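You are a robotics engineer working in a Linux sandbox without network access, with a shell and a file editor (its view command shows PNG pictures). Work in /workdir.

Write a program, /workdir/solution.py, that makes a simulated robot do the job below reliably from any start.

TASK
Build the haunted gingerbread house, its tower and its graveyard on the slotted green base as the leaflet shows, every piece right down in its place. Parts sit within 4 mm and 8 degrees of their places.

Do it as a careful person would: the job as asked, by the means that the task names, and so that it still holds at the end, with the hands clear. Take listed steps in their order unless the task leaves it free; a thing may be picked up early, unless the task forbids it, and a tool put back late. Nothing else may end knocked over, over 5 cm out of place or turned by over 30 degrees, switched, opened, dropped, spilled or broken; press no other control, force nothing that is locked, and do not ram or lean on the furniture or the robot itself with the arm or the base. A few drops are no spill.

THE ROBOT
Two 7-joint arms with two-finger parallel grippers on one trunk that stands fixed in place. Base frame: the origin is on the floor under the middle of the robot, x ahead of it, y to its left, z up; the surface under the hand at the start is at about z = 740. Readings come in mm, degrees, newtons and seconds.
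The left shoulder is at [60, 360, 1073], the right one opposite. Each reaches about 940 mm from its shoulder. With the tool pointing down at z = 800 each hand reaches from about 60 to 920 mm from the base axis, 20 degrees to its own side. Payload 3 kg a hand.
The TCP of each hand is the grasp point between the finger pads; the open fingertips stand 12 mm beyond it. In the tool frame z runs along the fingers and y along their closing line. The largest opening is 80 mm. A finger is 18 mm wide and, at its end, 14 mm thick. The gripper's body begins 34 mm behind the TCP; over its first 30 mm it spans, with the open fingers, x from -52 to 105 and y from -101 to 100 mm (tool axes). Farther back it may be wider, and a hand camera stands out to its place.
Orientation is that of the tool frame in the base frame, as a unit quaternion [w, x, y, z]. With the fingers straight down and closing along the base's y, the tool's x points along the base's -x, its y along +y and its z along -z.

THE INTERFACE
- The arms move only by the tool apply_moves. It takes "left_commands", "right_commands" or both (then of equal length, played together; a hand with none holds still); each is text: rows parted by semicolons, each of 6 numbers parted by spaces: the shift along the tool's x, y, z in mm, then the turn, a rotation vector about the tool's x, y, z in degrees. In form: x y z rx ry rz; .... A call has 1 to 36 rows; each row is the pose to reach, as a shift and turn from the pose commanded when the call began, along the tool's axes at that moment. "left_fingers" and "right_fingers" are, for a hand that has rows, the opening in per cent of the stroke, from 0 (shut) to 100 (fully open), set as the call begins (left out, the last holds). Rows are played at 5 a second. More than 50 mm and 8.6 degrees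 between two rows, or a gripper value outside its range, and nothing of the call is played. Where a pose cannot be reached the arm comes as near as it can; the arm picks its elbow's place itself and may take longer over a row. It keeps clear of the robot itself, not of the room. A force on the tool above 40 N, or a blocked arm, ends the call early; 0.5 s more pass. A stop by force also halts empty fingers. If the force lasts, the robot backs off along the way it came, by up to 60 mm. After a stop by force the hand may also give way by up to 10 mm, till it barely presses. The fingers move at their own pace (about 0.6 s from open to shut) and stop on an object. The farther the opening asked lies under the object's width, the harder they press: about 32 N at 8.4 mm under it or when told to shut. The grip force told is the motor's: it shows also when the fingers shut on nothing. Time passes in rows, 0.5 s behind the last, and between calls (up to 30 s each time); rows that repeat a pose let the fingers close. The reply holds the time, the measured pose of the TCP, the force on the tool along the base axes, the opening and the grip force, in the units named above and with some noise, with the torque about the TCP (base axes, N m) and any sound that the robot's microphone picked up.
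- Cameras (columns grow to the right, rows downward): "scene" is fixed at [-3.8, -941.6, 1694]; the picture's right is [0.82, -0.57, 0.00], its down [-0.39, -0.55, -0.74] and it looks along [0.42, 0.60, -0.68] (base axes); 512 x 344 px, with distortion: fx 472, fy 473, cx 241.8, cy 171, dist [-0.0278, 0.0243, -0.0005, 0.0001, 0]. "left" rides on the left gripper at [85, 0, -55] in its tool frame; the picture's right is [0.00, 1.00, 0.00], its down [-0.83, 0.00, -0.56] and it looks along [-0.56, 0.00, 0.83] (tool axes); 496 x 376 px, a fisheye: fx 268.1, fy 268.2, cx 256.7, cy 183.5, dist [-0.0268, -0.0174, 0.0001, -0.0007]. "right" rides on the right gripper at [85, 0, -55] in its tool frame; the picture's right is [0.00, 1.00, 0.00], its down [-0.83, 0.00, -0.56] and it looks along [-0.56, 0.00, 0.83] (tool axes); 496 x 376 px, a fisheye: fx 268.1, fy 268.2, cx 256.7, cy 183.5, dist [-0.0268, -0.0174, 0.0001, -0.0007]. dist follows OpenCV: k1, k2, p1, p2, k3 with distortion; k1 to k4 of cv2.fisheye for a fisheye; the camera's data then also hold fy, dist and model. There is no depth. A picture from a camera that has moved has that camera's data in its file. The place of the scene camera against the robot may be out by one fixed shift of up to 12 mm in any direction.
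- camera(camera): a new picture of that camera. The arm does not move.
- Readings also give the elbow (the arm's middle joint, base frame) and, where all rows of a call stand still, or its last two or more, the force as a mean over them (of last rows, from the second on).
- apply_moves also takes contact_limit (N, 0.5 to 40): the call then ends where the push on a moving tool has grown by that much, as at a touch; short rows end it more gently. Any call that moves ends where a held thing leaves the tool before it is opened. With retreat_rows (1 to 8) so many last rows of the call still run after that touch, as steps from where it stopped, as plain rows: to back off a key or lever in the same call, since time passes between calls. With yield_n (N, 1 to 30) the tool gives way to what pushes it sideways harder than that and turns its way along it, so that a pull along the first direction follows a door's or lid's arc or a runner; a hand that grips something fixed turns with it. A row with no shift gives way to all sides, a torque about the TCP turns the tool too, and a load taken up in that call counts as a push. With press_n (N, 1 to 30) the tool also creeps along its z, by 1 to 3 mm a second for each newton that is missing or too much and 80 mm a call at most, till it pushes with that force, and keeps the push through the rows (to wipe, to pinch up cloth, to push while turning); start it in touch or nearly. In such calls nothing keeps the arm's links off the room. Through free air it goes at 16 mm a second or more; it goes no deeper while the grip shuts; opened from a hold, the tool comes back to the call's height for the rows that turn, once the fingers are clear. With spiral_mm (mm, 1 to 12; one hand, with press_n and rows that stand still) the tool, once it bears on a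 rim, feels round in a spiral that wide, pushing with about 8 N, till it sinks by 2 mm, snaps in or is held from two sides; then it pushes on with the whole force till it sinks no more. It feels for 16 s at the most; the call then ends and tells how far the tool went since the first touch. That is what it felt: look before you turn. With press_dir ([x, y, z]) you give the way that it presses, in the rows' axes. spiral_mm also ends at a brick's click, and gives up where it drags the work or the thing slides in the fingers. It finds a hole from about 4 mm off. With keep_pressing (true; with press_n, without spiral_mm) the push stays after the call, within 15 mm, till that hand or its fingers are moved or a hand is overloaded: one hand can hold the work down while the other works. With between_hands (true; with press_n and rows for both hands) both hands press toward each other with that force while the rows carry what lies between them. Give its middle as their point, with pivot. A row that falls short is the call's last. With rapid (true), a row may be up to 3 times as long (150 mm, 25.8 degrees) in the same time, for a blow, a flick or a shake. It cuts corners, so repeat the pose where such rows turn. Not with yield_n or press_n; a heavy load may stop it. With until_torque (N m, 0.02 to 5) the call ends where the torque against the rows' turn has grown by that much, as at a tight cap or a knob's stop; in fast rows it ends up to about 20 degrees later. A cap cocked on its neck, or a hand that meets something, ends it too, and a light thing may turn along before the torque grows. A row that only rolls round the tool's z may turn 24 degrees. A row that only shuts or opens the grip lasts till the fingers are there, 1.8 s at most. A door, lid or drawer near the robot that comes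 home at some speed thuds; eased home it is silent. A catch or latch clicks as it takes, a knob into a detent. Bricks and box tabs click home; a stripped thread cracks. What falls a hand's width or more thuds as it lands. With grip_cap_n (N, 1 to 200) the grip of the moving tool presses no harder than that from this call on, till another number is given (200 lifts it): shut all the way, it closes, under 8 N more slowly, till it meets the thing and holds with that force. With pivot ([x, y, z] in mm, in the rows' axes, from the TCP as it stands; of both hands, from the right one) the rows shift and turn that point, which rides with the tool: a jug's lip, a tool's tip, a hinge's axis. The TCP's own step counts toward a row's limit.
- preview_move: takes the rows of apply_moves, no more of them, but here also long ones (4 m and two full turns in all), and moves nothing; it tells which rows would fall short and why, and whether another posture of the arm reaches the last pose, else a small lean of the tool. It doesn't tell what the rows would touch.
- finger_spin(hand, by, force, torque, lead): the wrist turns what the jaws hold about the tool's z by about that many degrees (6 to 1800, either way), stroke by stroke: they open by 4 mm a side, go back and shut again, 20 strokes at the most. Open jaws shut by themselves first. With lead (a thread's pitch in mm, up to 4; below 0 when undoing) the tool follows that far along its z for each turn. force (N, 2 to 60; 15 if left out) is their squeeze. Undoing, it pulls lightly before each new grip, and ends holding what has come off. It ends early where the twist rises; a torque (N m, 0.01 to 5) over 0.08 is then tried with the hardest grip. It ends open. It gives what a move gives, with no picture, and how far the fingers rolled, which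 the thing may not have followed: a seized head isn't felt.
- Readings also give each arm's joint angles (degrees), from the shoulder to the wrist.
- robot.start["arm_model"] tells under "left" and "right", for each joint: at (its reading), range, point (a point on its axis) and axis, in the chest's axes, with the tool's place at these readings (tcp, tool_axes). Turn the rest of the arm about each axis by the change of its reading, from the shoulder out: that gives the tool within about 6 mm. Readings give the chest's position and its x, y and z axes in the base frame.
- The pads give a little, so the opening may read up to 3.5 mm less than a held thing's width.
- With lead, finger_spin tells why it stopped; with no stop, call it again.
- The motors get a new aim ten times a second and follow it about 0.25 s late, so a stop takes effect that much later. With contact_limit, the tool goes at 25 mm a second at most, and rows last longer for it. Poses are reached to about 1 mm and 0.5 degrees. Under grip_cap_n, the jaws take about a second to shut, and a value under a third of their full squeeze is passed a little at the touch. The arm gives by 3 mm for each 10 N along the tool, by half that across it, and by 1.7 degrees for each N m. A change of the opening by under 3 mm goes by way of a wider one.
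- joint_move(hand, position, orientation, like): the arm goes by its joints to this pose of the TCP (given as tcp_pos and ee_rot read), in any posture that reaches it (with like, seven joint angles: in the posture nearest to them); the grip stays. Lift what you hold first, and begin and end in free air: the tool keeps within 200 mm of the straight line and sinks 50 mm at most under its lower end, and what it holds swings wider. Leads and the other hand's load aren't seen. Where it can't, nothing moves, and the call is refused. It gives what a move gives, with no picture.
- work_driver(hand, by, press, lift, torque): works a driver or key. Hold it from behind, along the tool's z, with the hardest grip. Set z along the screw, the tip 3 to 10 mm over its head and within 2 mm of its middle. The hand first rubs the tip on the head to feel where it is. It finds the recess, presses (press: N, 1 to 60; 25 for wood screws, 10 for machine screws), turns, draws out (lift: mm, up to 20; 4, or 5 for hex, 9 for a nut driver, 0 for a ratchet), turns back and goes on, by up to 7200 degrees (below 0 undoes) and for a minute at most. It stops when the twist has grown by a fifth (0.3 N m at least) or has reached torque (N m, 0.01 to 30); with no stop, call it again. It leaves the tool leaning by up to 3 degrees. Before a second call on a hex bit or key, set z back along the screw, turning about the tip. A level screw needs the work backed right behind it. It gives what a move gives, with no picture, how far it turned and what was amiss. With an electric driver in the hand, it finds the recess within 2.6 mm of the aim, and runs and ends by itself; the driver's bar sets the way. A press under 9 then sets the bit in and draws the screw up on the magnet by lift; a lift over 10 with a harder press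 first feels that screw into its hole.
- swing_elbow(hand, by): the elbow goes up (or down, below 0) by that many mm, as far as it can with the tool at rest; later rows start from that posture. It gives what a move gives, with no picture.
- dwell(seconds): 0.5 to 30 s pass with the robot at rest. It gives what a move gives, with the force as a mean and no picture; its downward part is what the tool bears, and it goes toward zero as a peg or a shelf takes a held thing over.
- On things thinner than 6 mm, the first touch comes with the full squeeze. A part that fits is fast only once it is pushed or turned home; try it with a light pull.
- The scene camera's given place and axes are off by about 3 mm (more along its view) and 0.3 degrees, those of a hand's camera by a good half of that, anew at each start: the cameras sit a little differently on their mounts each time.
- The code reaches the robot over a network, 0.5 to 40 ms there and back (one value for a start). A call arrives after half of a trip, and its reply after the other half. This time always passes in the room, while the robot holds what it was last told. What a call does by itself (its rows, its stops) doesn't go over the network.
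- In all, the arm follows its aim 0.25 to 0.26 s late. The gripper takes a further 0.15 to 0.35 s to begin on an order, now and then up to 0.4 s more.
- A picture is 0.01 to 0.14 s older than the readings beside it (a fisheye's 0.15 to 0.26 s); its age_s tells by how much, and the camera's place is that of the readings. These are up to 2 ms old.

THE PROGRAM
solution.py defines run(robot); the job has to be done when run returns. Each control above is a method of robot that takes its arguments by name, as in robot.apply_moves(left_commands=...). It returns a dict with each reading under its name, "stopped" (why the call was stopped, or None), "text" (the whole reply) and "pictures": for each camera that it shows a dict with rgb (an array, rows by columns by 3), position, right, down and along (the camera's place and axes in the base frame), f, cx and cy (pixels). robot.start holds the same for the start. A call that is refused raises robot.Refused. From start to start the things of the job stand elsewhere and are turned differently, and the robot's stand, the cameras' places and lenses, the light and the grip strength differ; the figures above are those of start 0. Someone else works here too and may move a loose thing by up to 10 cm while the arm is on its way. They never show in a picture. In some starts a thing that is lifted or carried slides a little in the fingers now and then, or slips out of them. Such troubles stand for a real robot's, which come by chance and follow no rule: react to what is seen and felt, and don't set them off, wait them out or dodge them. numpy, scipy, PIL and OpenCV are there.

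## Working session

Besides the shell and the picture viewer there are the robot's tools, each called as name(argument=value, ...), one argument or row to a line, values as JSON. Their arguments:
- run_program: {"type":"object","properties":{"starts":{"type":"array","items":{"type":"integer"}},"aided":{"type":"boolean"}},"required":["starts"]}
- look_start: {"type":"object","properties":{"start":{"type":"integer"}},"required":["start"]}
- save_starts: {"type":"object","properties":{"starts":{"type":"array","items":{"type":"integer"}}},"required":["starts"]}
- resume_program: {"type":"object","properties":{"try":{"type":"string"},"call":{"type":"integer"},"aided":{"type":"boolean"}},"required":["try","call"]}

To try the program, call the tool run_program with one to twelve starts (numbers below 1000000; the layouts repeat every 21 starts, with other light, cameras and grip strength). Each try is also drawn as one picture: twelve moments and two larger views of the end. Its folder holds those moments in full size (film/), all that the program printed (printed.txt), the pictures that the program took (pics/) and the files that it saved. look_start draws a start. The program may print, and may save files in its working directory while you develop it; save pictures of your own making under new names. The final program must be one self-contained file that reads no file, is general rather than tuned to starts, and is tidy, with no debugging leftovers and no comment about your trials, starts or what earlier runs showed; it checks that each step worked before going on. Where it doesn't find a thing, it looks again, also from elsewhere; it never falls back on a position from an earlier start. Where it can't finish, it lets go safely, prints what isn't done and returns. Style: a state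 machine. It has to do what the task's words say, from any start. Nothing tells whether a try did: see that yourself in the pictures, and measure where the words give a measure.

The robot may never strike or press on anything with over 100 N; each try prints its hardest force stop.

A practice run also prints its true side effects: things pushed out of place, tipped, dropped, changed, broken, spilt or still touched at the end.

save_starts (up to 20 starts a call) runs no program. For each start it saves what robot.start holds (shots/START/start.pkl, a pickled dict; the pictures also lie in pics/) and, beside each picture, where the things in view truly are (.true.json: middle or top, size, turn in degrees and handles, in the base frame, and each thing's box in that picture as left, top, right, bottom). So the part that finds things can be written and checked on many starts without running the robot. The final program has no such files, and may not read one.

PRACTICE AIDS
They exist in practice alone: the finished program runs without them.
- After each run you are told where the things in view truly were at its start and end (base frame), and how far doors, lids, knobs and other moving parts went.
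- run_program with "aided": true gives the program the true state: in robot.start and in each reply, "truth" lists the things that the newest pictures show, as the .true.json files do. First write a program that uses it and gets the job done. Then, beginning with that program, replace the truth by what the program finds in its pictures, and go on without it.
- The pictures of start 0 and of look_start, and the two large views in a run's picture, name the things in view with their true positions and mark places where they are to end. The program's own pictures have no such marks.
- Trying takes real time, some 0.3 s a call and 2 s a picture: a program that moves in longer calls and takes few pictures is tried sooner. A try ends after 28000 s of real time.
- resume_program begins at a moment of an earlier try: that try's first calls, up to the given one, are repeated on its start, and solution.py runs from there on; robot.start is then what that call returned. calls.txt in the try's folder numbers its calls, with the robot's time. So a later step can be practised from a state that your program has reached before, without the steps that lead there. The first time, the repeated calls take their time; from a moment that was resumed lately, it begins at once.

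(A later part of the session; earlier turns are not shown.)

```bash
cd /workdir/dev; cat src/70_search.py; cat hooks.py drops.py build.py
```

```text
# ----------------------------------------------------------------------------------------------
# Finding things in the pictures
# ----------------------------------------------------------------------------------------------

MAP_STEP = 4.0
MAP = np.stack(np.meshgrid(np.arange(250, 1200, MAP_STEP), np.arange(-800, 700, MAP_STEP), [0], indexing="ij"), -1)[:, :, 0]
MARKED = 0.1
# Steps (x, y and a turn) over the table, to the next poses on the level, and to the next poses at any tilt.
SWEEP = np.array(list(product(range(-2, 3), range(-2, 3), [0], [0], [0])), float)
TIPPING = np.array(list(product((0, -1, 1), repeat=5)), float)
SLIDING = TIPPING[~TIPPING[:, 2:4].any(1)]
# Tilts to all sides, and steps from one fit to where a better one may be.
ROCKING = np.pad(np.vstack([[0, 0], circle(1, 36)]), ((0, 0), (2, 1)))
HOPS = np.vstack([np.diag([5, 5, 14, 14, 12]), -np.diag([5, 5, 14, 14, 12]), np.outer([90, 180, 270], (0, 0, 0, 0, 1))])


@cache
def telling_spots(shape, count):
    """Spots of equal area, spread over the shape's telling faces."""
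    spots = shape.spots
    if shape.radius > 100:
        spots = spots[(spots["colour"] != PALE) & (spots["normal"] @ (0, -0.3, 1) > 0.5)]
    total = np.cumsum(spots["area"])
    spots = spots[np.searchsorted(total, (np.arange(count) + 0.5) / count * total[-1])]
    spots["area"] = total[-1] / count
    return spots


def moved(poses, pivot, steps):
    """Each pose after each step, the turn being about the pivot in its own frame."""
    pivots = carry(poses, pivot[None])[:, None, 0]
    result = np.tile(np.eye(4), (len(poses), len(steps), 1, 1))
    result[..., :3, :3] = Rotation.from_rotvec(steps[:, 2:], degrees=True).as_matrix() @ poses[:, None, :3, :3]
    result[..., :3, 3] = pivots + steps[:, :3] * (1, 1, 0) - result[..., :3, :3] @ pivot
    return result


@cache
def tumbles(kind):
    """Turns that spread evenly over all the ways in which a part of this kind may lie."""
    rolls = [0] if kind.sides == ROUND else range(0, 360 // kind.sides, 30)
    return np.array([turn(z=heading) @ turn(x=tilt) @ turn(z=roll)
                     for heading, tilt, roll in product(range(0, 360, 30), range(0, 181, 30), rolls) if tilt % 180 or not roll])


def read_marks(views, kind, pose, others):
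    """The turn about the part's own axis that best lays its marks where the views show them, how much
    of them then shows, and what share that is of those in sight."""
    if kind.marks is None:
        return np.eye(4), 0.0, 0.0
    angles = np.arange(-180 / kind.faces, 180 / kind.faces, 1.5) if kind.faces < kind.sides else np.zeros(1)
    shown, seen = mark_shares(views, kind, pose @ np.array([turn(z=angle) for angle in angles]), others)
    best = np.argmax(shown - 1e-4 * np.abs(angles))
    share = shown[best] / (seen[best] + 0.5)
    return turn(z=angles[best]), shown[best] * (share > MARKED), share


def is_flipped(views, kind, pose, others):
    """Whether the views show a part the other way up than at this pose."""
    if kind.flip is None:
        return False
    as_it_is, flipped = (judge(views, kind.shape, each, others).edges + read_marks(views, kind, each, others)[2]
                         for each in (pose, pose @ kind.flip))
    return flipped > as_it_is + 0.1


class Lie(Enum):
    SEATED = auto()
    LOOSE = auto()
    PROPPED = auto()


@dataclass
class Sighting:
    """A pose, how the part lies there, and what the views say of it: their verdict, how well the part's
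    colours fill it, and what read_marks tells."""
    pose: np.ndarray
    lie: Lie
    verdict: Verdict
    fill: float
    spin: np.ndarray = None
    faced: float = 0.0
    marked: float = 0.0

    @property
    def worth(self):
        worth = self.verdict.edges + 0.4 * (self.fill - self.verdict.around) + 0.5 * self.marked
        worth += 0.08 * (self.lie is Lie.SEATED and self.pose[2, 2] > 0.998) - 0.07 * (self.lie is Lie.PROPPED)
        return worth * self.verdict.seen / (self.verdict.seen + 50)


class Search:
    """The search for one thing: first for patches of its colours that nothing known explains, then
    for the poses that cover most of such a patch, which are then fitted and judged by their edges."""

    def __init__(self, views, world, thing):
        self.views, self.world, self.thing, self.shape = views, world, thing, thing.shape
        self.others = world.seen(thing)
        self.spots = telling_spots(self.shape, 200 if self.shape.radius > 100 else 70)
        self.pivot = self.spots["at"].mean(0)
        self.size = np.sqrt(np.mean(dot(self.spots["at"] - self.pivot, self.spots["at"] - self.pivot)))
        explained = [other for other in self.others if other is not world.bench and not (other is world.base and thing.kind)]
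        screens = screens_of(explained)
        if thing.kind and not thing.seated:
            screens += [(PATH, world.base.pose), (BRINK, world.bench.pose)]
        self.fields = [view.field * view.bare(screens) for view in views]
        self.clues = [{colour: (self.chance(view, colour) - 0.35) * field for colour in np.unique(self.spots["colour"])}
                      for view, field in zip(views, self.fields)]

    def chance(self, view, colour):
        """How likely each pixel is to show this colour of the thing; a panel's windows, door and icing count as biscuit."""
        if colour in (PALE, STONE):
            chances = view.chances(colour) * np.maximum(view.relief, 1 - view.bare(screens_of([self.world.bench])))
            return chances * self.off_rims(view) if colour == STONE and self.thing.fallen else chances
        if colour == BISCUIT and self.thing.kind.sides == 2:
            decked = np.max([view.chances(each) for each in (BISCUIT, YELLOW, PURPLE)], axis=0)
            return cv2.morphologyEx(decked, cv2.MORPH_CLOSE, np.ones((7, 7)))
        return view.chances(colour)

    def off_rims(self, view):
        """A picture that is one except along the rims of the mat and the racks, where mixed colours look pale."""
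        clear = np.ones(view.rgb.shape[:2], np.float32)
        for solid in BENCH.solids:
            corners = carry(self.world.bench.pose, solid.edges["at"][np.abs(solid.edges["along"][:, 2]) < 0.5])
            ways = 5 * solid.edges["along"][np.abs(solid.edges["along"][:, 2]) < 0.5] @ self.world.bench.pose[:3, :3].T
            lines = view.pixels(np.stack([corners - ways, corners + ways], 1))[dot(unit(corners - view.eye), view.pose[:3, 2]) > 0.5]
            cv2.polylines(clear, list(np.rint(lines).astype(np.int32)), False, 0.3, 4)
        return clear

    def resting(self, poses):
        """The poses at the height at which the thing would rest."""
        if self.thing.kind:
            return self.world.laid_down(self.shape, poses)
        poses[..., 2, 3] = self.thing.level
        return poses

    def seeds(self, count, near=()):
        """The middles of the likeliest patches on a map of the table; those near these poses are likelier."""
        points = MAP.copy()
        if self.thing.kind:
            points[..., 2] = self.world.floor(points) + 0.9 * self.size
        else:
            points[..., 2] = self.thing.level + self.pivot[2]
        colours = [colour for colour in self.clues[0] if (self.spots["colour"] == colour).mean() > 0.15]
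        sums = np.zeros((1 + len(colours), *MAP.shape[:2]), np.float32)
        for view, field, clues in zip(self.views, self.fields, self.clues):
            pixels, pictures = view.pixels(points), [field] + [np.abs(clues[colour] + 0.35 * field) for colour in colours]
            sums += view.scale(points) * np.array([sample(picture, pixels) for picture in pictures])
        shares = [cv2.GaussianBlur((total / (sums[0] + 0.5)) ** 1.5, (0, 0), 0.4 * self.size / MAP_STEP) for total in sums[1:]]
        share = np.prod(shares, axis=0) ** (1 / len(shares))
        if self.thing.kind:
            ways = np.rint(circle(1.5 * self.shape.radius / MAP_STEP, 16)[:8]).astype(int)
            share -= 0.8 * np.max([np.minimum(np.roll(share, way, (0, 1)), np.roll(share, -way, (0, 1))) for way in ways], axis=0)
            share *= self.world.is_open_table(points)
        for pose in near:
            share *= 1 + np.exp(-(np.linalg.norm(points - pose[:3, 3], axis=-1) / 150) ** 2)
        found = []
        while len(found) < count and share.max() > 0.05:
            cell = np.unravel_index(share.argmax(), share.shape)
            found.append(points[cell])
            share[np.linalg.norm(points - points[cell], axis=-1) < 1.5 * self.size] = 0
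        return found

    def cover(self, poses, chosen):
        """For each pose, the clues that the thing would cover in the chosen views, and its area there."""
        at, normals = carry(poses, self.spots["at"]), self.spots["normal"] @ np.swapaxes(poses[..., :3, :3], -1, -2)
        total, area = np.zeros((2, *poses.shape[:-2]))
        for number in chosen:
            view, sight = self.views[number], self.views[number].eye - at
            pixels = view.pixels(at)
            sizes = np.maximum(0, np.einsum("...i,...i", sight, normals)) * np.einsum("...i,...i", sight, sight) ** -1.5
            for colour, clue in self.clues[number].items():
                which = self.spots["colour"] == colour
                total += dot(sample(clue, pixels[..., which, :]), sizes[..., which])
            area += dot(sample(self.fields[number], pixels), sizes)
        return total, area

    def best_views(self, place, count=5):
        """The numbers of the views that show most of what is at this place."""
        points = place + self.size * np.vstack([np.zeros(3), np.eye(3), -np.eye(3)[:2]])
        worths = np.array([sample(field, view.pixels(points)).mean() * view.scale(place)
                           for view, field in zip(self.views, self.fields)])
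        return [number for number in np.argsort(-worths)[:count] if worths[number] > 0.15]

    def stands(self):
        """The ways in which the thing may stand or lie, by its tilt. The bench and the leaflet face the robot."""
        kind = self.thing.kind
        if kind:
            spans = [(tilt, 0, 360 if tilt % 180 else 360 / kind.sides) for tilt in kind.rests]
        else:
            spans = [(0, 0, 360) if self.thing is self.world.base else (0, -130, -49)]
        return [np.array([turn(z=heading) @ turn(x=tilt) for heading in np.arange(*span, 20)]) for tilt, *span in spans]

    def rough_poses(self, seed, stands, chosen, resting, nudges):
        """The resting poses near the seed that cover most, each unlike the others."""
        poses, steps, step = shift(*seed) @ stands @ shift(*-self.pivot), SWEEP, 0.45 * self.size
        rounds = ((6, 1), (4, 0.5), (3, 0.25), (3, 0.12)) if nudges is SLIDING else ((16, 1), (10, 0.5), (8, 0.4), (6, 0.25), (6, 0.12))
        for keep, share in rounds:
            trials = resting(moved(poses, self.pivot, steps * (step, step, 20, 20, 20) * share))
            totals = self.cover(trials, chosen)[0]
            ranked, poses, steps = trials[np.arange(len(trials)), totals.argmax(1)][np.argsort(-totals.max(1))], [], nudges
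            for pose in ranked:
                if len(poses) < keep and all(apart(pose, other)[1] > 35 for other in poses):
                    poses.append(pose)
            poses = np.array(poses)
        return poses

    def props(self, seed):
        """Ways to lay poses down at any tilt: on the table, mat, racks and base, and also on the parts near the seed."""
        points = np.concatenate([self.shape.corners, self.shape.skin[::len(self.shape.skin) // 90]])
        near = [other for other in self.others if other.kind
                and np.linalg.norm((other.middle - seed)[:2]) < 0.6 * (other.shape.radius + self.shape.radius)]
        return [partial(laid_on, Terrain([self.world.bench, self.world.base] + props).heights, points)
                for props in [[]] + [near] * bool(near)]

    def settled(self, pose, resting):
        """The pose after the part has tipped as far as it would."""
        for tilt in (6, 6, 3, 3, 1.5, 1.5, 0.7, 0.3):
            trials = resting(moved(pose[None], self.pivot, tilt * ROCKING)[0])
            pose = trials[carry(trials, self.pivot[None])[:, 0, 2].argmin()]
        return pose

    def sighting(self, pose, lie, chosen):
        """The pose fitted to the chosen views, and what they say of it."""
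        views, kind = [self.views[number] for number in chosen], self.thing.kind
        turning = 0.001 if kind and kind.sides == ROUND else 1
        if not kind:
            guess, reaches = level_guess(self.thing, pose), (16, 10, 6, 3, 2)
        elif lie is Lie.SEATED:
            guess, reaches = Guess(self.thing, pose, pose, (0.8, 0.8, 0.3, 1, 0.5, 30 * turning / kind.shape.radius)), (3, 2, 1.5)
        elif lie is Lie.PROPPED:
            guess, reaches = level_guess(self.thing, pose, 8, 4, 10, 20), (6, 5, 3.5, 2.5, 2)
        else:
            upright = kind.peg and abs(pose[2, 2]) > 0.998
            up, tilt = (0.4, 0.3) if upright or self.thing.fallen else (2, 4)
            guess, reaches = level_guess(self.thing, pose, 8, up, tilt, 20 * (turning if upright else 1)), (5, 3.5, 2.5, 2)
        fit(views, [guess], self.others, reaches)
        pose = guess.pose
        if kind and is_flipped(views, kind, pose, self.others):
            pose, lie = pose @ kind.flip, Lie.LOOSE if lie is Lie.SEATED else lie
        total, area = self.cover(pose, chosen)
        found = Sighting(pose, lie, judge(views, self.shape, pose, self.others), total / (0.65 * area + 1e-12))
        if kind:
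            found.spin, found.faced, found.marked = read_marks(views, kind, pose, self.others)
        if kind and lie is not Lie.SEATED:
            sunk = max(0, self.resting(pose)[2, 3] - pose[2, 3])
            found.pose, found.verdict.edges = shift(z=min(sunk, 2)) @ pose, found.verdict.edges - 0.05 * max(0, sunk - 2)
            found.verdict.edges *= self.world.is_open_table(carry(pose, self.pivot))
        return found

    def sightings(self, seed):
        kind, chosen = self.thing.kind, self.best_views(seed, 5 if self.thing.kind else 8)
        if not chosen:
            return []
        trials = [(pose, Lie.LOOSE) for stands in self.stands()
                  for pose in self.rough_poses(seed, stands, chosen, self.resting, SLIDING)]
        if kind:
            sockets = [pose for pose in map(self.world.goal, self.world.sockets(self.thing))
                       if np.linalg.norm((pose[:3, 3] - seed)[:2]) < 25]
            trials += [(pose, Lie.SEATED) for socket in sockets for pose in kind.seatings(socket)]
        if self.thing.fallen:
            trials += [(pose, Lie.PROPPED) for resting in self.props(seed)
                       for pose in self.rough_poses(seed, tumbles(kind), chosen[:3], resting, TIPPING)]
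        return [self.sighting(pose, lie, chosen) for pose, lie in trials]

    def near(self, poses, seated):
        """The best of the sightings that begin at these poses."""
        lies = [Lie.SEATED] if seated else [Lie.LOOSE] + [Lie.PROPPED] * self.thing.fallen
        return max((self.sighting(pose, lie, range(len(self.views))) for pose, lie in product(poses, lies)),
                   key=lambda found: found.worth)

    def polished(self, found):
        """The best sighting that hops from this one lead to, with the part at rest if the views allow."""
        middle = carry(found.pose, self.pivot)
        chosen, props = self.best_views(middle), self.props(middle)
        for _ in range(4):
            hops = HOPS if found.lie is Lie.PROPPED else HOPS[~HOPS[:, 2:4].any(1)]
            trials = [(pose, found.lie) for pose in moved(found.pose[None], self.pivot, hops)[0]]
            trials += [(self.settled(found.pose, resting), Lie.LOOSE) for resting in props] + [(found.pose, Lie.PROPPED)]
            best = max((self.sighting(pose, lie, chosen) for pose, lie in trials), key=lambda each: each.worth)
            if best.worth < found.worth + 0.01:
                break
            found = best
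        return found

    def best(self, seeds, poses=()):
        """The best sighting near the seeds or at these poses."""
        found = [each for seed in seeds for each in self.sightings(seed)]
        found += [self.sighting(pose, Lie.LOOSE, self.best_views(carry(pose, self.pivot))) for pose in poses]
        found.sort(key=lambda each: -each.worth)
        if self.thing.fallen:
            found += [self.polished(each) for each in found[:3] if each.lie is not Lie.SEATED]
        return max(found, key=lambda each: each.worth, default=None)


import time, pickle, resource, builtins, traceback
_T0=time.time(); _LOG=[]; _B=[None]; _LAST=[None]; _F=open('dbg.txt','w')
def _p(*a): builtins.print(*a,file=_F,flush=True)
def print(*a): _p('!!',*a); builtins.print(*a)
def _r(a,n=1): return np.round(np.asarray(a,float),n).tolist()
def _tw(a,b):
    d=inverse(a)@b; return _r(np.r_[d[:3,3],rotation_vector(d[:3,:3])])
def _wrap(cls,name,after):
    f=getattr(cls,name)
    def g(self,*a,**k):
        r=f(self,*a,**k); after(self,r,*a,**k); return r
    setattr(cls,name,g)
def _state(name):
    f=getattr(Builder,name)
    def g(self):
        c=time.process_time(); _B[0]=self
        try:
            r=f(self); _snap(self,r)
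            if _STOP and _STOP(self,name,r): return State.DONE
            return r
        finally:
            l=self.leg
            _p(f"[{self.body.reading['clock']:.0f}s c{_N[0]} p{_N[1]} cpu{time.process_time()-c:.1f}] {name}"+(f" {l.part.name} {l.hand} cost {l.cost:.1f} w{l.width:.0f} lean {angle_between((l.part.pose@l.grasp)[:3,2],-UP):.0f} -> {l.place.on} {l.place.kind} step {l.place.step}" if l and name=='plan' and l.part.pose is not None else ''))
            w=self.world
            _LOG.append((name,_N[0],_N[1],[(t.pose,t.seated,t.faced,t.doubt) for t in [w.base,w.bench,w.leaflet]+w.parts],[w.parts.index(p.part) if p.part else None for p in w.places],{h:(c.mount,c.tints) for h,c in self.eyes.cameras.items()} if name=='survey' else None))
            pickle.dump((_LOG,_V),open('log.pkl','wb'))
    setattr(Builder,name,g)
for _n in State:
    if _n is not State.DONE: _state(_n.name.lower())
_N=[0,0]; _V=[]; _RESUME=None; _STOP=None
class _Robot:
    def __init__(s,r): s.r=r; s.start=r.start; s.Refused=r.Refused
    def __getattr__(s,n):
        def g(**k):
            _N[0]+=1; _N[1]+=n=='camera'
            r=getattr(s.r,n)(**k)
            if n=='apply_moves' and (r['stopped'] or 'press_n' in k):
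                h='left' if 'left_commands' in k else 'right'
                _p('      stop:',str(r['stopped'])[:70],'F',r[h+'_contact_force'],'spiral' if 'spiral_mm' in k else 'press' if 'press_n' in k else '',[v for q,v in r.items() if 'first touch' in q])
            if n=='apply_moves': _LAST[0]=k,r['text']
            snd=[(q,v) for q,v in r.items() if 'sound' in q or 'heard' in q]
            if snd: _p('      sound',snd)
            return r
        return g
def _look(self,r,*hands):
    b=self.body; w=self.world
    for h,v in zip(hands,r): _V.append((h,[(b.gap(x),b.tool(x)) for x in HANDS],[t.pose for t in [w.base,w.bench,w.leaflet]+w.parts],self.cameras[h].mount,{x:(w.parts.index(l[0]),l[1]) for x,l in b.loads.items() if l},v.drift))
_wrap(Eyes,'look',_look)
_judge=judge; _last=[None,True]
def judge(views,shape,pose,others):
    v=_judge(views,shape,pose,others)
    if _last[0] is None or _last[1] or v.edges>_last[0].edges: _last[0]=v
    return v
_found=[None]
_wrap(Search,'near',lambda s,r,*a:_found.__setitem__(0,r) if _found[0] is None or r.worth>_found[0].worth else None)
_wrap(Search,'best',lambda s,r,*a:_found.__setitem__(0,r))
def _moved(cls,name,get):
    f=getattr(cls,name)
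    def g(self,*a,**k):
        _found[0]=None; _last[:]=None,name!='measure_load'
        t=get(self,*a); p=None if t.pose is None else t.pose.copy(); r=f(self,*a,**k); q=t.pose; v=_found[0].verdict if _found[0] else _last[0]
        _p(f"    {name} {t.name} p{_N[1]}",r,_tw(p,q) if p is not None and q is not None and name!='search' else None if q is None else (_r(q[:3,3]),round(angle_between(q[:3,2],UP)),t.seated),f"e{v.edges:.2f} n{v.seen:.0f}" if v else '',f"w{_found[0].worth:.2f}" if _found[0] else '', f'faced {t.faced:.1f}' if t.faced else '')
        return r
    setattr(cls,name,g)
for _n in ('follow_ground','confirm','search','measure_seat','find_ground'): _moved(Eyes,_n,lambda s,t,*a:t)
_moved(Eyes,'measure_load',lambda s,h,*a:s.body.loads[h][0])
def _short(self,r,hand,poses,*a,**k):
    if r=='the arm fell short': _p('      SHORT',_LAST[0][0],'\n',_LAST[0][1])
_wrap(Body,'play',_short)
_lg=Builder.let_go
def _let_go(self,o,*a):
    h=self.leg.hand
    if self.leg.place.part is None and self.leg.place.pose is not None: _p('    release',_tw(self.goal(),self.leg.part.pose),'F',self.body.reading[h+'_contact_force'],'gap',self.body.gap(h),'lean %.0f'%angle_between(self.body.tool(h)[:3,2],-UP))
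    _lg(self,o,*a)
Builder.let_go=_let_go
def run(robot):
    try:
        if _RESUME:
            b,st,n=_load(_RESUME[0],_RESUME[1],_Robot(robot),*_RESUME[2:]); _N[0]=n[0]; b.body.reading=robot.start
            def first(): del b.survey; return State[st]
            b.survey=first; b.run()
        else: Builder(_Robot(robot)).run()
    except Exception: _p(traceback.format_exc()); raise
    w=_B[0].world
    _p('final',[(p.name,_r(p.middle,0)) for p in w.parts if p.pose is not None])
    print('sim %.0f s, real %.0f s, cpu %.0f s, mem %.0f MB'%(_B[0].body.reading['clock'],time.time()-_T0,time.process_time(),resource.getrusage(0).ru_maxrss/1000))
import io, zlib
_FIXED={**{('k',n):k for n,k in KINDS.items()},**{('s',n):k.shape for n,k in KINDS.items()},('b',0):BASE,('b',1):BENCH,('b',2):LEAFLET}
_IDS={id(v):k for k,v in _FIXED.items()}
class _Pk(pickle.Pickler):
    def persistent_id(s,o): return 'robot' if isinstance(o,_Robot) else _IDS.get(id(o))
def _snap(b,state):
    r=b.body.reading; b.body.reading={k:v for k,v in r.items() if k not in('pictures','arm_model')}
    f=io.BytesIO()
    class P(_Pk):
        def reducer_override(s,o):
            if type(o).__name__ in _CLASSES and type(o) is globals()[type(o).__name__]: return (_new,(type(o).__name__,),o.__dict__)
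            return NotImplemented
        def persistent_id(s,o): return 'new' if o is _new else _Pk.persistent_id(s,o)
    P(f).dump((b,state.name,list(_N))); b.body.reading=r
    with open('snaps.pkl','ab') as g: pickle.dump((_N[0],state.name,zlib.compress(f.getvalue())),g)
_CLASSES=('Builder','World','Body','Eyes','Camera','Arm','Thing','Place',"Leg","Aim")
def _new(n): return object.__new__(globals()[n])
def _load(folder,call,robot=None,state=None):
    g=open(f'/workdir/runs/{folder}/snaps.pkl','rb')
    while True:
        c,s,z=pickle.load(g)
        if c==call and state in (None,s): break
    class U(pickle.Unpickler):
        def persistent_load(s,k): return robot if k=='robot' else _new if k=='new' else _FIXED[tuple(k)]
    return U(io.BytesIO(zlib.decompress(z))).load()
_ORDER=[12,13,14,0,3,15,11]; _DROPPED={14,0,3,15,11}; _DIAG=False
_DROP=[]; _RNG=[None]
_play=Body.play
def _dplay(self,hand,poses,opening=None,**o):
    poses=list(poses)
    if _DROP and self.loads[hand] and len(poses)>4 and not o:
        k=int(_DROP.pop()*len(poses))
        if k: _play(self,hand,poses[:k])
        self.place_loads(); _p('    DROP at',_r(self.loads[hand][0].middle,0))
        _play(self,hand,poses[k:k+2],min(80,self.gap(hand)+14))
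        _play(self,hand,[self.tool(hand)],0)
        return 'the held thing left the tool'
    return _play(self,hand,poses,opening,**o)
Body.play=_dplay
_init=Builder.__init__
def _dinit(self,robot):
    _init(self,robot); w=self.world
    self.todrop=[w.places[i] for i in _DROPPED]
    if _ORDER: w.places=[w.places[i] for i in _ORDER]
    self.seed=int(robot.start['pictures']['left']['rgb'].sum())%1000
Builder.__init__=_dinit
_lift=Builder.lift
def _dlift(self):
    r=_lift(self); pl=self.world.open_places()[0]
    if pl in self.todrop and self.leg.part.name==pl.kind:
        self.todrop.remove(pl); self.seed+=1; _DROP.append(np.random.default_rng(self.seed).uniform(0.05,0.95))
    return r
Builder.lift=_dlift
_plan=Builder.plan
def _dplan(self):
    o=self.world.open_places()
    if o and _ORDER and (self.count(('plans',o[0]))>7 or self.counts[('no way',o[0])]>1):
        _p('    SKIP',o[0].kind); self.world.places.remove(o[0])
    return _plan(self)
Builder.plan=_dplan
if _ORDER: Builder.inspect=lambda self: State.FINISH
if _DIAG:
    _G=grasps_of(KINDS['gravestone']); _h=np.abs(_G.tools[0][:,0,1]); _G.costs[(_h>0.1)&(_h<0.95)]-=3
import glob,sys
src=''.join(open(f).read() for f in sorted(glob.glob('/workdir/dev/src/*.py'))).rstrip()+'\n'
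open('/workdir/dev/sol.py','w').write(src)
if len(sys.argv)>1:
    extra=''.join('\n\n'+open(f'/workdir/dev/{a}.py').read() for a in sys.argv[1:] if a!='final')
    open('/workdir/solution.py','w').write(src+extra)
```

```bash
cd /workdir/dev; cat /tmp/d1.py; cat p2m.py; sed -n 40,75p src/45_plan.py; ls /workdir; ls /workdir/tries | tail -20; cat dg.sh
```

```text
import sys; sys.path.insert(0,'/workdir/dev')
from snap import *
np.set_printoptions(precision=1,suppress=True,linewidth=170)
fs=sorted(glob.glob('/workdir/runs/028_start150/pics/*right.png'))
L=open('/workdir/runs/028_start150/printed.txt').read().splitlines()
for i,f in enumerate(fs[:10]):
    b=at('026_start150',156,'DRAW'); w=b.world; body=b.body
    handle=inverse(w.base.pose)@body.tool('right')
    p=pic(f); T=pose_of(p['position'],np.array([p['right'],p['down'],p['along']]).T)@inverse(LENS)
    q=Rotation.from_matrix(T[:3,:3]).as_quat()
    r=dict(body.reading); r['right_tcp_pos']=T[:3,3]; r['right_ee_rot']=q[[3,0,1,2]]
    class R:
        def dwell(s,**k): return r
        def camera(s,camera): return {'pictures':{camera:p}}
    body.robot=R(); body.reading=r
    reached=body.tool('right')@inverse(handle); g=shift(*reached[:2,3],BASE_Z)@turn(z=yaw_of(reached)); w.put_ground(w.base,g)
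    t0=time.time(); ok=b.eyes.follow_ground(w.base,b.eyes.look('right'))
    print(i,ok,'guess',g[:2,3],round(yaw_of(g)),'fit',w.base.pose[:2,3],round(yaw_of(w.base.pose),1),'true',L[i].split("'slot',")[1][:28],'drift',twist_of(inverse(T)@body.drifts['right']@T),'%.1fs'%(time.time()-t0))
from mc import *
def aside(w,A,p):
    l=Ways(w,A,p).leg_aside(); b=Fake(w,A); o=''
    while l and l.place.on=='air':
        b.loads[l.hand]=l.part,inverse(l.grasp); b.j[l.hand]=l.joints; l=WaysOn(b,l,[]).leg_aside()
        if l and l.next: p.pose=w.goal(l.place); p.stopovers+=1; l=l.next; o+='air,'
    return o+do(w,l)+('' if l.place.socket else 'lie') if l else 'NONE'
for s in map(int,sys.argv[1:]):
    w=world(s); A=arms(start(s)); t0=time.time(); out=[]
    path=w.path=base_path(w,A)
    if path:
        g=path[-1]; sw=swept_parts(w)
        out.append(f"BASE {carry(inverse(w.bench.pose),g[:3,3]).round()[:2]} yaw {yaw_of(g):.0f} {time.time()-t0:.0f}s")
        for p in sw:
            out.append('early '+aside(w,A,p))
        w.put_ground(w.base,g); w.path=[]
    for _ in range(6):
        for p in shut_in(w,A):
            l=aside(w,A,p); out.append('shut '+l)
            if l!='NONE': break
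        else: break
    for pl in w.places:
        c=chain(w,A,pl)
        if pl.part is None: p=w.spare_parts(pl.kind)[0]; p.pose=w.goal(pl); p.seated=True; pl.part=p
        if len(c)>1 or not c[0][1:].isdigit() or int(c[0][1:])>4: out.append(pl.kind[:4]+':'+','.join(c))
    print(s,f'{time.time()-t0:.0f}s',' '.join(out),flush=True)
SITES = np.array(list(product(range(-465, 466, 15), range(-120, 121, 15), [0])), float)
PATCH = np.vstack([[0, 0], circle(0.5, 6), circle(1, 12)]) @ np.eye(2, 3)
# Poses over the bench at which the hands may meet; x points from the left one to the right one.
MEETINGS = np.array([shift(x, y, z) @ turn(z=heading) @ turn(x=roll) for x, y, z, heading, roll in product(
    (-260, -190, 0, 190, 260), (-100, -20), (90, 140, 210), (-30, 0, 30), range(0, 360, 30))])


class Ways:
    """The ways in which a part can be carried from where it is, or from another seating in its socket."""
    STOPOVER, HANDOVER = 3.0, 5.0

    def __init__(self, world, arms, part, seating=0):
        self.world, self.arms, self.part, self.seating, self.barred = world, arms, part, seating, []
        self.terrain, self.grasps = Terrain(world.seen(part)), grasps_of(part.kind)

    @cached_property
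    def start(self):
        """The stances at the part as it is, with a price on those that are like a misgrip."""
        start = self.at(gripped_pose(self.part, self.seating), self.part.seated)
        for here, tool in product(start, self.part.misgrips):
            alike = np.linalg.norm(here.tools[..., :3, 3] - tool[:3, 3], axis=-1) < 9
            alike &= (np.abs(here.tools[..., :3, 1] @ tool[:3, 1]) > 0.9) & (here.tools[..., :3, 2] @ tool[:3, 2] > 0.9)
            here.pick_cost += 1.5 * alike
        return start

    def pick_cost(self):
        return min(here.pick_cost.min() for here in self.start)

    def at(self, pose, seated=True):
        return [stances(self.terrain, self.arms[hand], self.grasps, pose, seated) for hand in HANDS]

    def costs(self, start, end):
        """The cost of each way between two poses: by the twist at the end, hand, side and number."""
        return np.array([[here.pick_cost + np.roll(there.put_cost, -twist, 0) for here, there in zip(start, end)]
                         for twist in range(self.part.kind.sides)])

dev
pics
runs
shots
solution.py
start0
#!/bin/bash
# dg.sh folder from_time to_time : condensed log
awk -v a=$2 -v b=$3 '{buf=buf $0 "\n"} /^\[[0-9]+s/{t=substr($1,2)+0; if(t>=a&&t<=b) printf "%s",buf; buf=""}' /workdir/runs/$1/dbg.txt | grep -v "follow_ground .* True\|stop: stopped in row . (.* hand): the force on the tool changed\|\] lift\|find_ground .* True" | sed 's/-0\.0,/0,/g; s/ 0\.0,/ 0,/g; s/, /,/g; s/^ *//; s/ cpu[0-9.]*//; s/stopped in row/row/' | cut -c1-${4:-135}ls: cannot access '/workdir/tries': No such file or directory
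```

```bash
cd /workdir/runs; grep -h -B3 -A6 "spiral" 026_start155/dbg.txt 026_start160/dbg.txt | cut -c1-200 | head -70; cat ../dev/ed.py; cat ../dev/snap.py
```

```text
[288s c145 p34 cpu1.8] carry
      stop: stopped in row 5 (left hand): the force on the tool changed by as much F [0.3, -0.8, 0.3]  []
      stop: None F [0.6, -0.2, -0.9] press []
      stop: None F [-0.5, -5.7, 7.5] spiral [[-0.1, -1.1, -0.6]]
    release [2.3, 1.2, -0.4, 0.4, -0.7, -1.6] F [-0.5, -5.7, 7.5] gap 6.6 lean 1
[316s c155 p34 cpu0.0] insert
    follow_ground base p36 True [0.1, 0.3, 0.0, -0.0, 0.0, -0.1] e0.83 n2986  
    measure_seat window gable p36 True [-1.8, -2.3, 0.4, -0.9, 0.7, 0.8] e0.65 n1140 w0.98 
[317s c158 p36 cpu0.5] check
[317s c158 p36 cpu0.9] plan door gable left cost 0.0 w7 lean 0 -> base door gable step 3
--
[425s c232 p49 cpu1.9] carry
      stop: stopped in row 4 (right hand): the force on the tool changed by as muc F [-0.3, 0.8, -0.7]  []
      stop: None F [-1.3, -1.1, 0.7] press []
      stop: None F [5.1, -8.5, 8.4] spiral [[-3.7, -2.0, -0.2]]
    release [-2.7, -4.5, -0.0, -0.1, -0.9, 1.0] F [5.1, -8.5, 8.4] gap 39.7 lean 0
[453s c242 p49 cpu0.1] insert
    follow_ground base p51 True [0.1, -0.1, -0.0, -0.0, -0.0, -0.2] e0.80 n1823  
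    measure_seat wide drum p51 True [2.0, 3.0, -0.0, 0.1, 0.8, 0.5] e0.67 n425 w1.08 faced 44.1
[454s c245 p51 cpu0.9] check
[454s c245 p51 cpu2.3] plan slim drum right cost 1.6 w32 lean 15 -> wide drum slim drum step 5
--
[202s c90 p24 cpu1.9] carry
      stop: stopped in row 5 (right hand): the force on the tool changed by as muc F [-1.1, -0.6, 0.9]  []
      stop: None F [-2.4, -1.5, 5.7] press []
      stop: stopped in row 1 (right hand): it sank and bears again, or is held fro F [0.2, -0.9, 1.1] spiral [[-0.9, -0.8, -8.1]]
    release [-0.2, 0.7, -1.1, 1.3, -0.3, -0.2] F [0.2, -0.9, 1.1] gap 60.6 lean 0
[216s c100 p24 cpu0.0] insert
    follow_ground base p26 True [-0.1, -0.0, 0.0, -0.0, 0.0, 0.0] e0.88 n3465  
    measure_seat side wall p26 True [0.0, -1.0, 0.8, -1.5, 0.0, -0.3] e0.72 n1053 w1.01 
[217s c103 p26 cpu0.5] check
[217s c103 p26 cpu0.9] plan side wall left cost 1.4 w7 lean 40 -> base side wall step 2
--
[436s c239 p49 cpu1.6] carry
      stop: stopped in row 5 (right hand): the force on the tool changed by as muc F [0.2, -0.6, 0.3]  []
      stop: None F [-1.2, -2.6, 1.1] press []
      stop: None F [1.5, 3.4, 5.0] spiral [[-1.0, -4.2, 0.0]]
    release [1.7, 2.8, 0.7, -0.2, 0.5, -0.2] F [1.5, 3.4, 5.0] gap 39.3 lean 1
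[464s c249 p49 cpu0.0] insert
    follow_ground base p51 True [0.4, 0.1, 0.0, -0.0, 0.0, 0.0] e0.83 n2608  
    measure_seat wide drum p51 True [-1.6, -2.3, -0.6, 0.4, -0.7, 1.7] e0.78 n433 w1.10 faced 29.7
[465s c252 p51 cpu0.9] check
[465s c252 p51 cpu12.1] plan slim drum right cost 9.3 w32 lean 16 -> wide drum slim drum step 5
def sub(f,a,b,n=1):
    f='/workdir/dev/src/'+f; s=open(f).read(); assert s.count(a)>=1,(f,a); assert n==0 or s.count(a)==n,(f,a,s.count(a)); open(f,'w').write(s.replace(a,b))
def cut(f,a,b,new):
    "replace from the start of a up to the start of b (None: end of file)"
    f='/workdir/dev/src/'+f; s=open(f).read(); i=s.index(a); j=len(s) if b is None else s.index(b,i+1); open(f,'w').write(s[:i]+new+s[j:])
import sys,os; os.chdir('/tmp'); sys.path.insert(0,'/workdir/dev')
from data import *
import data
exec(open('/workdir/dev/hooks.py').read().split('import io, zlib')[1].join(['import io,zlib\n_Robot=type(None)\n','']))
def snaps(folder):
    g=open(f'/workdir/runs/{folder}/snaps.pkl','rb'); out=[]
    while True:
        try: c,s,z=pickle.load(g); out.append((c,s))
        except EOFError: return out
def at(folder,call,state=None): return _load(folder,call,None,state)[0]
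class Aim: pass
```

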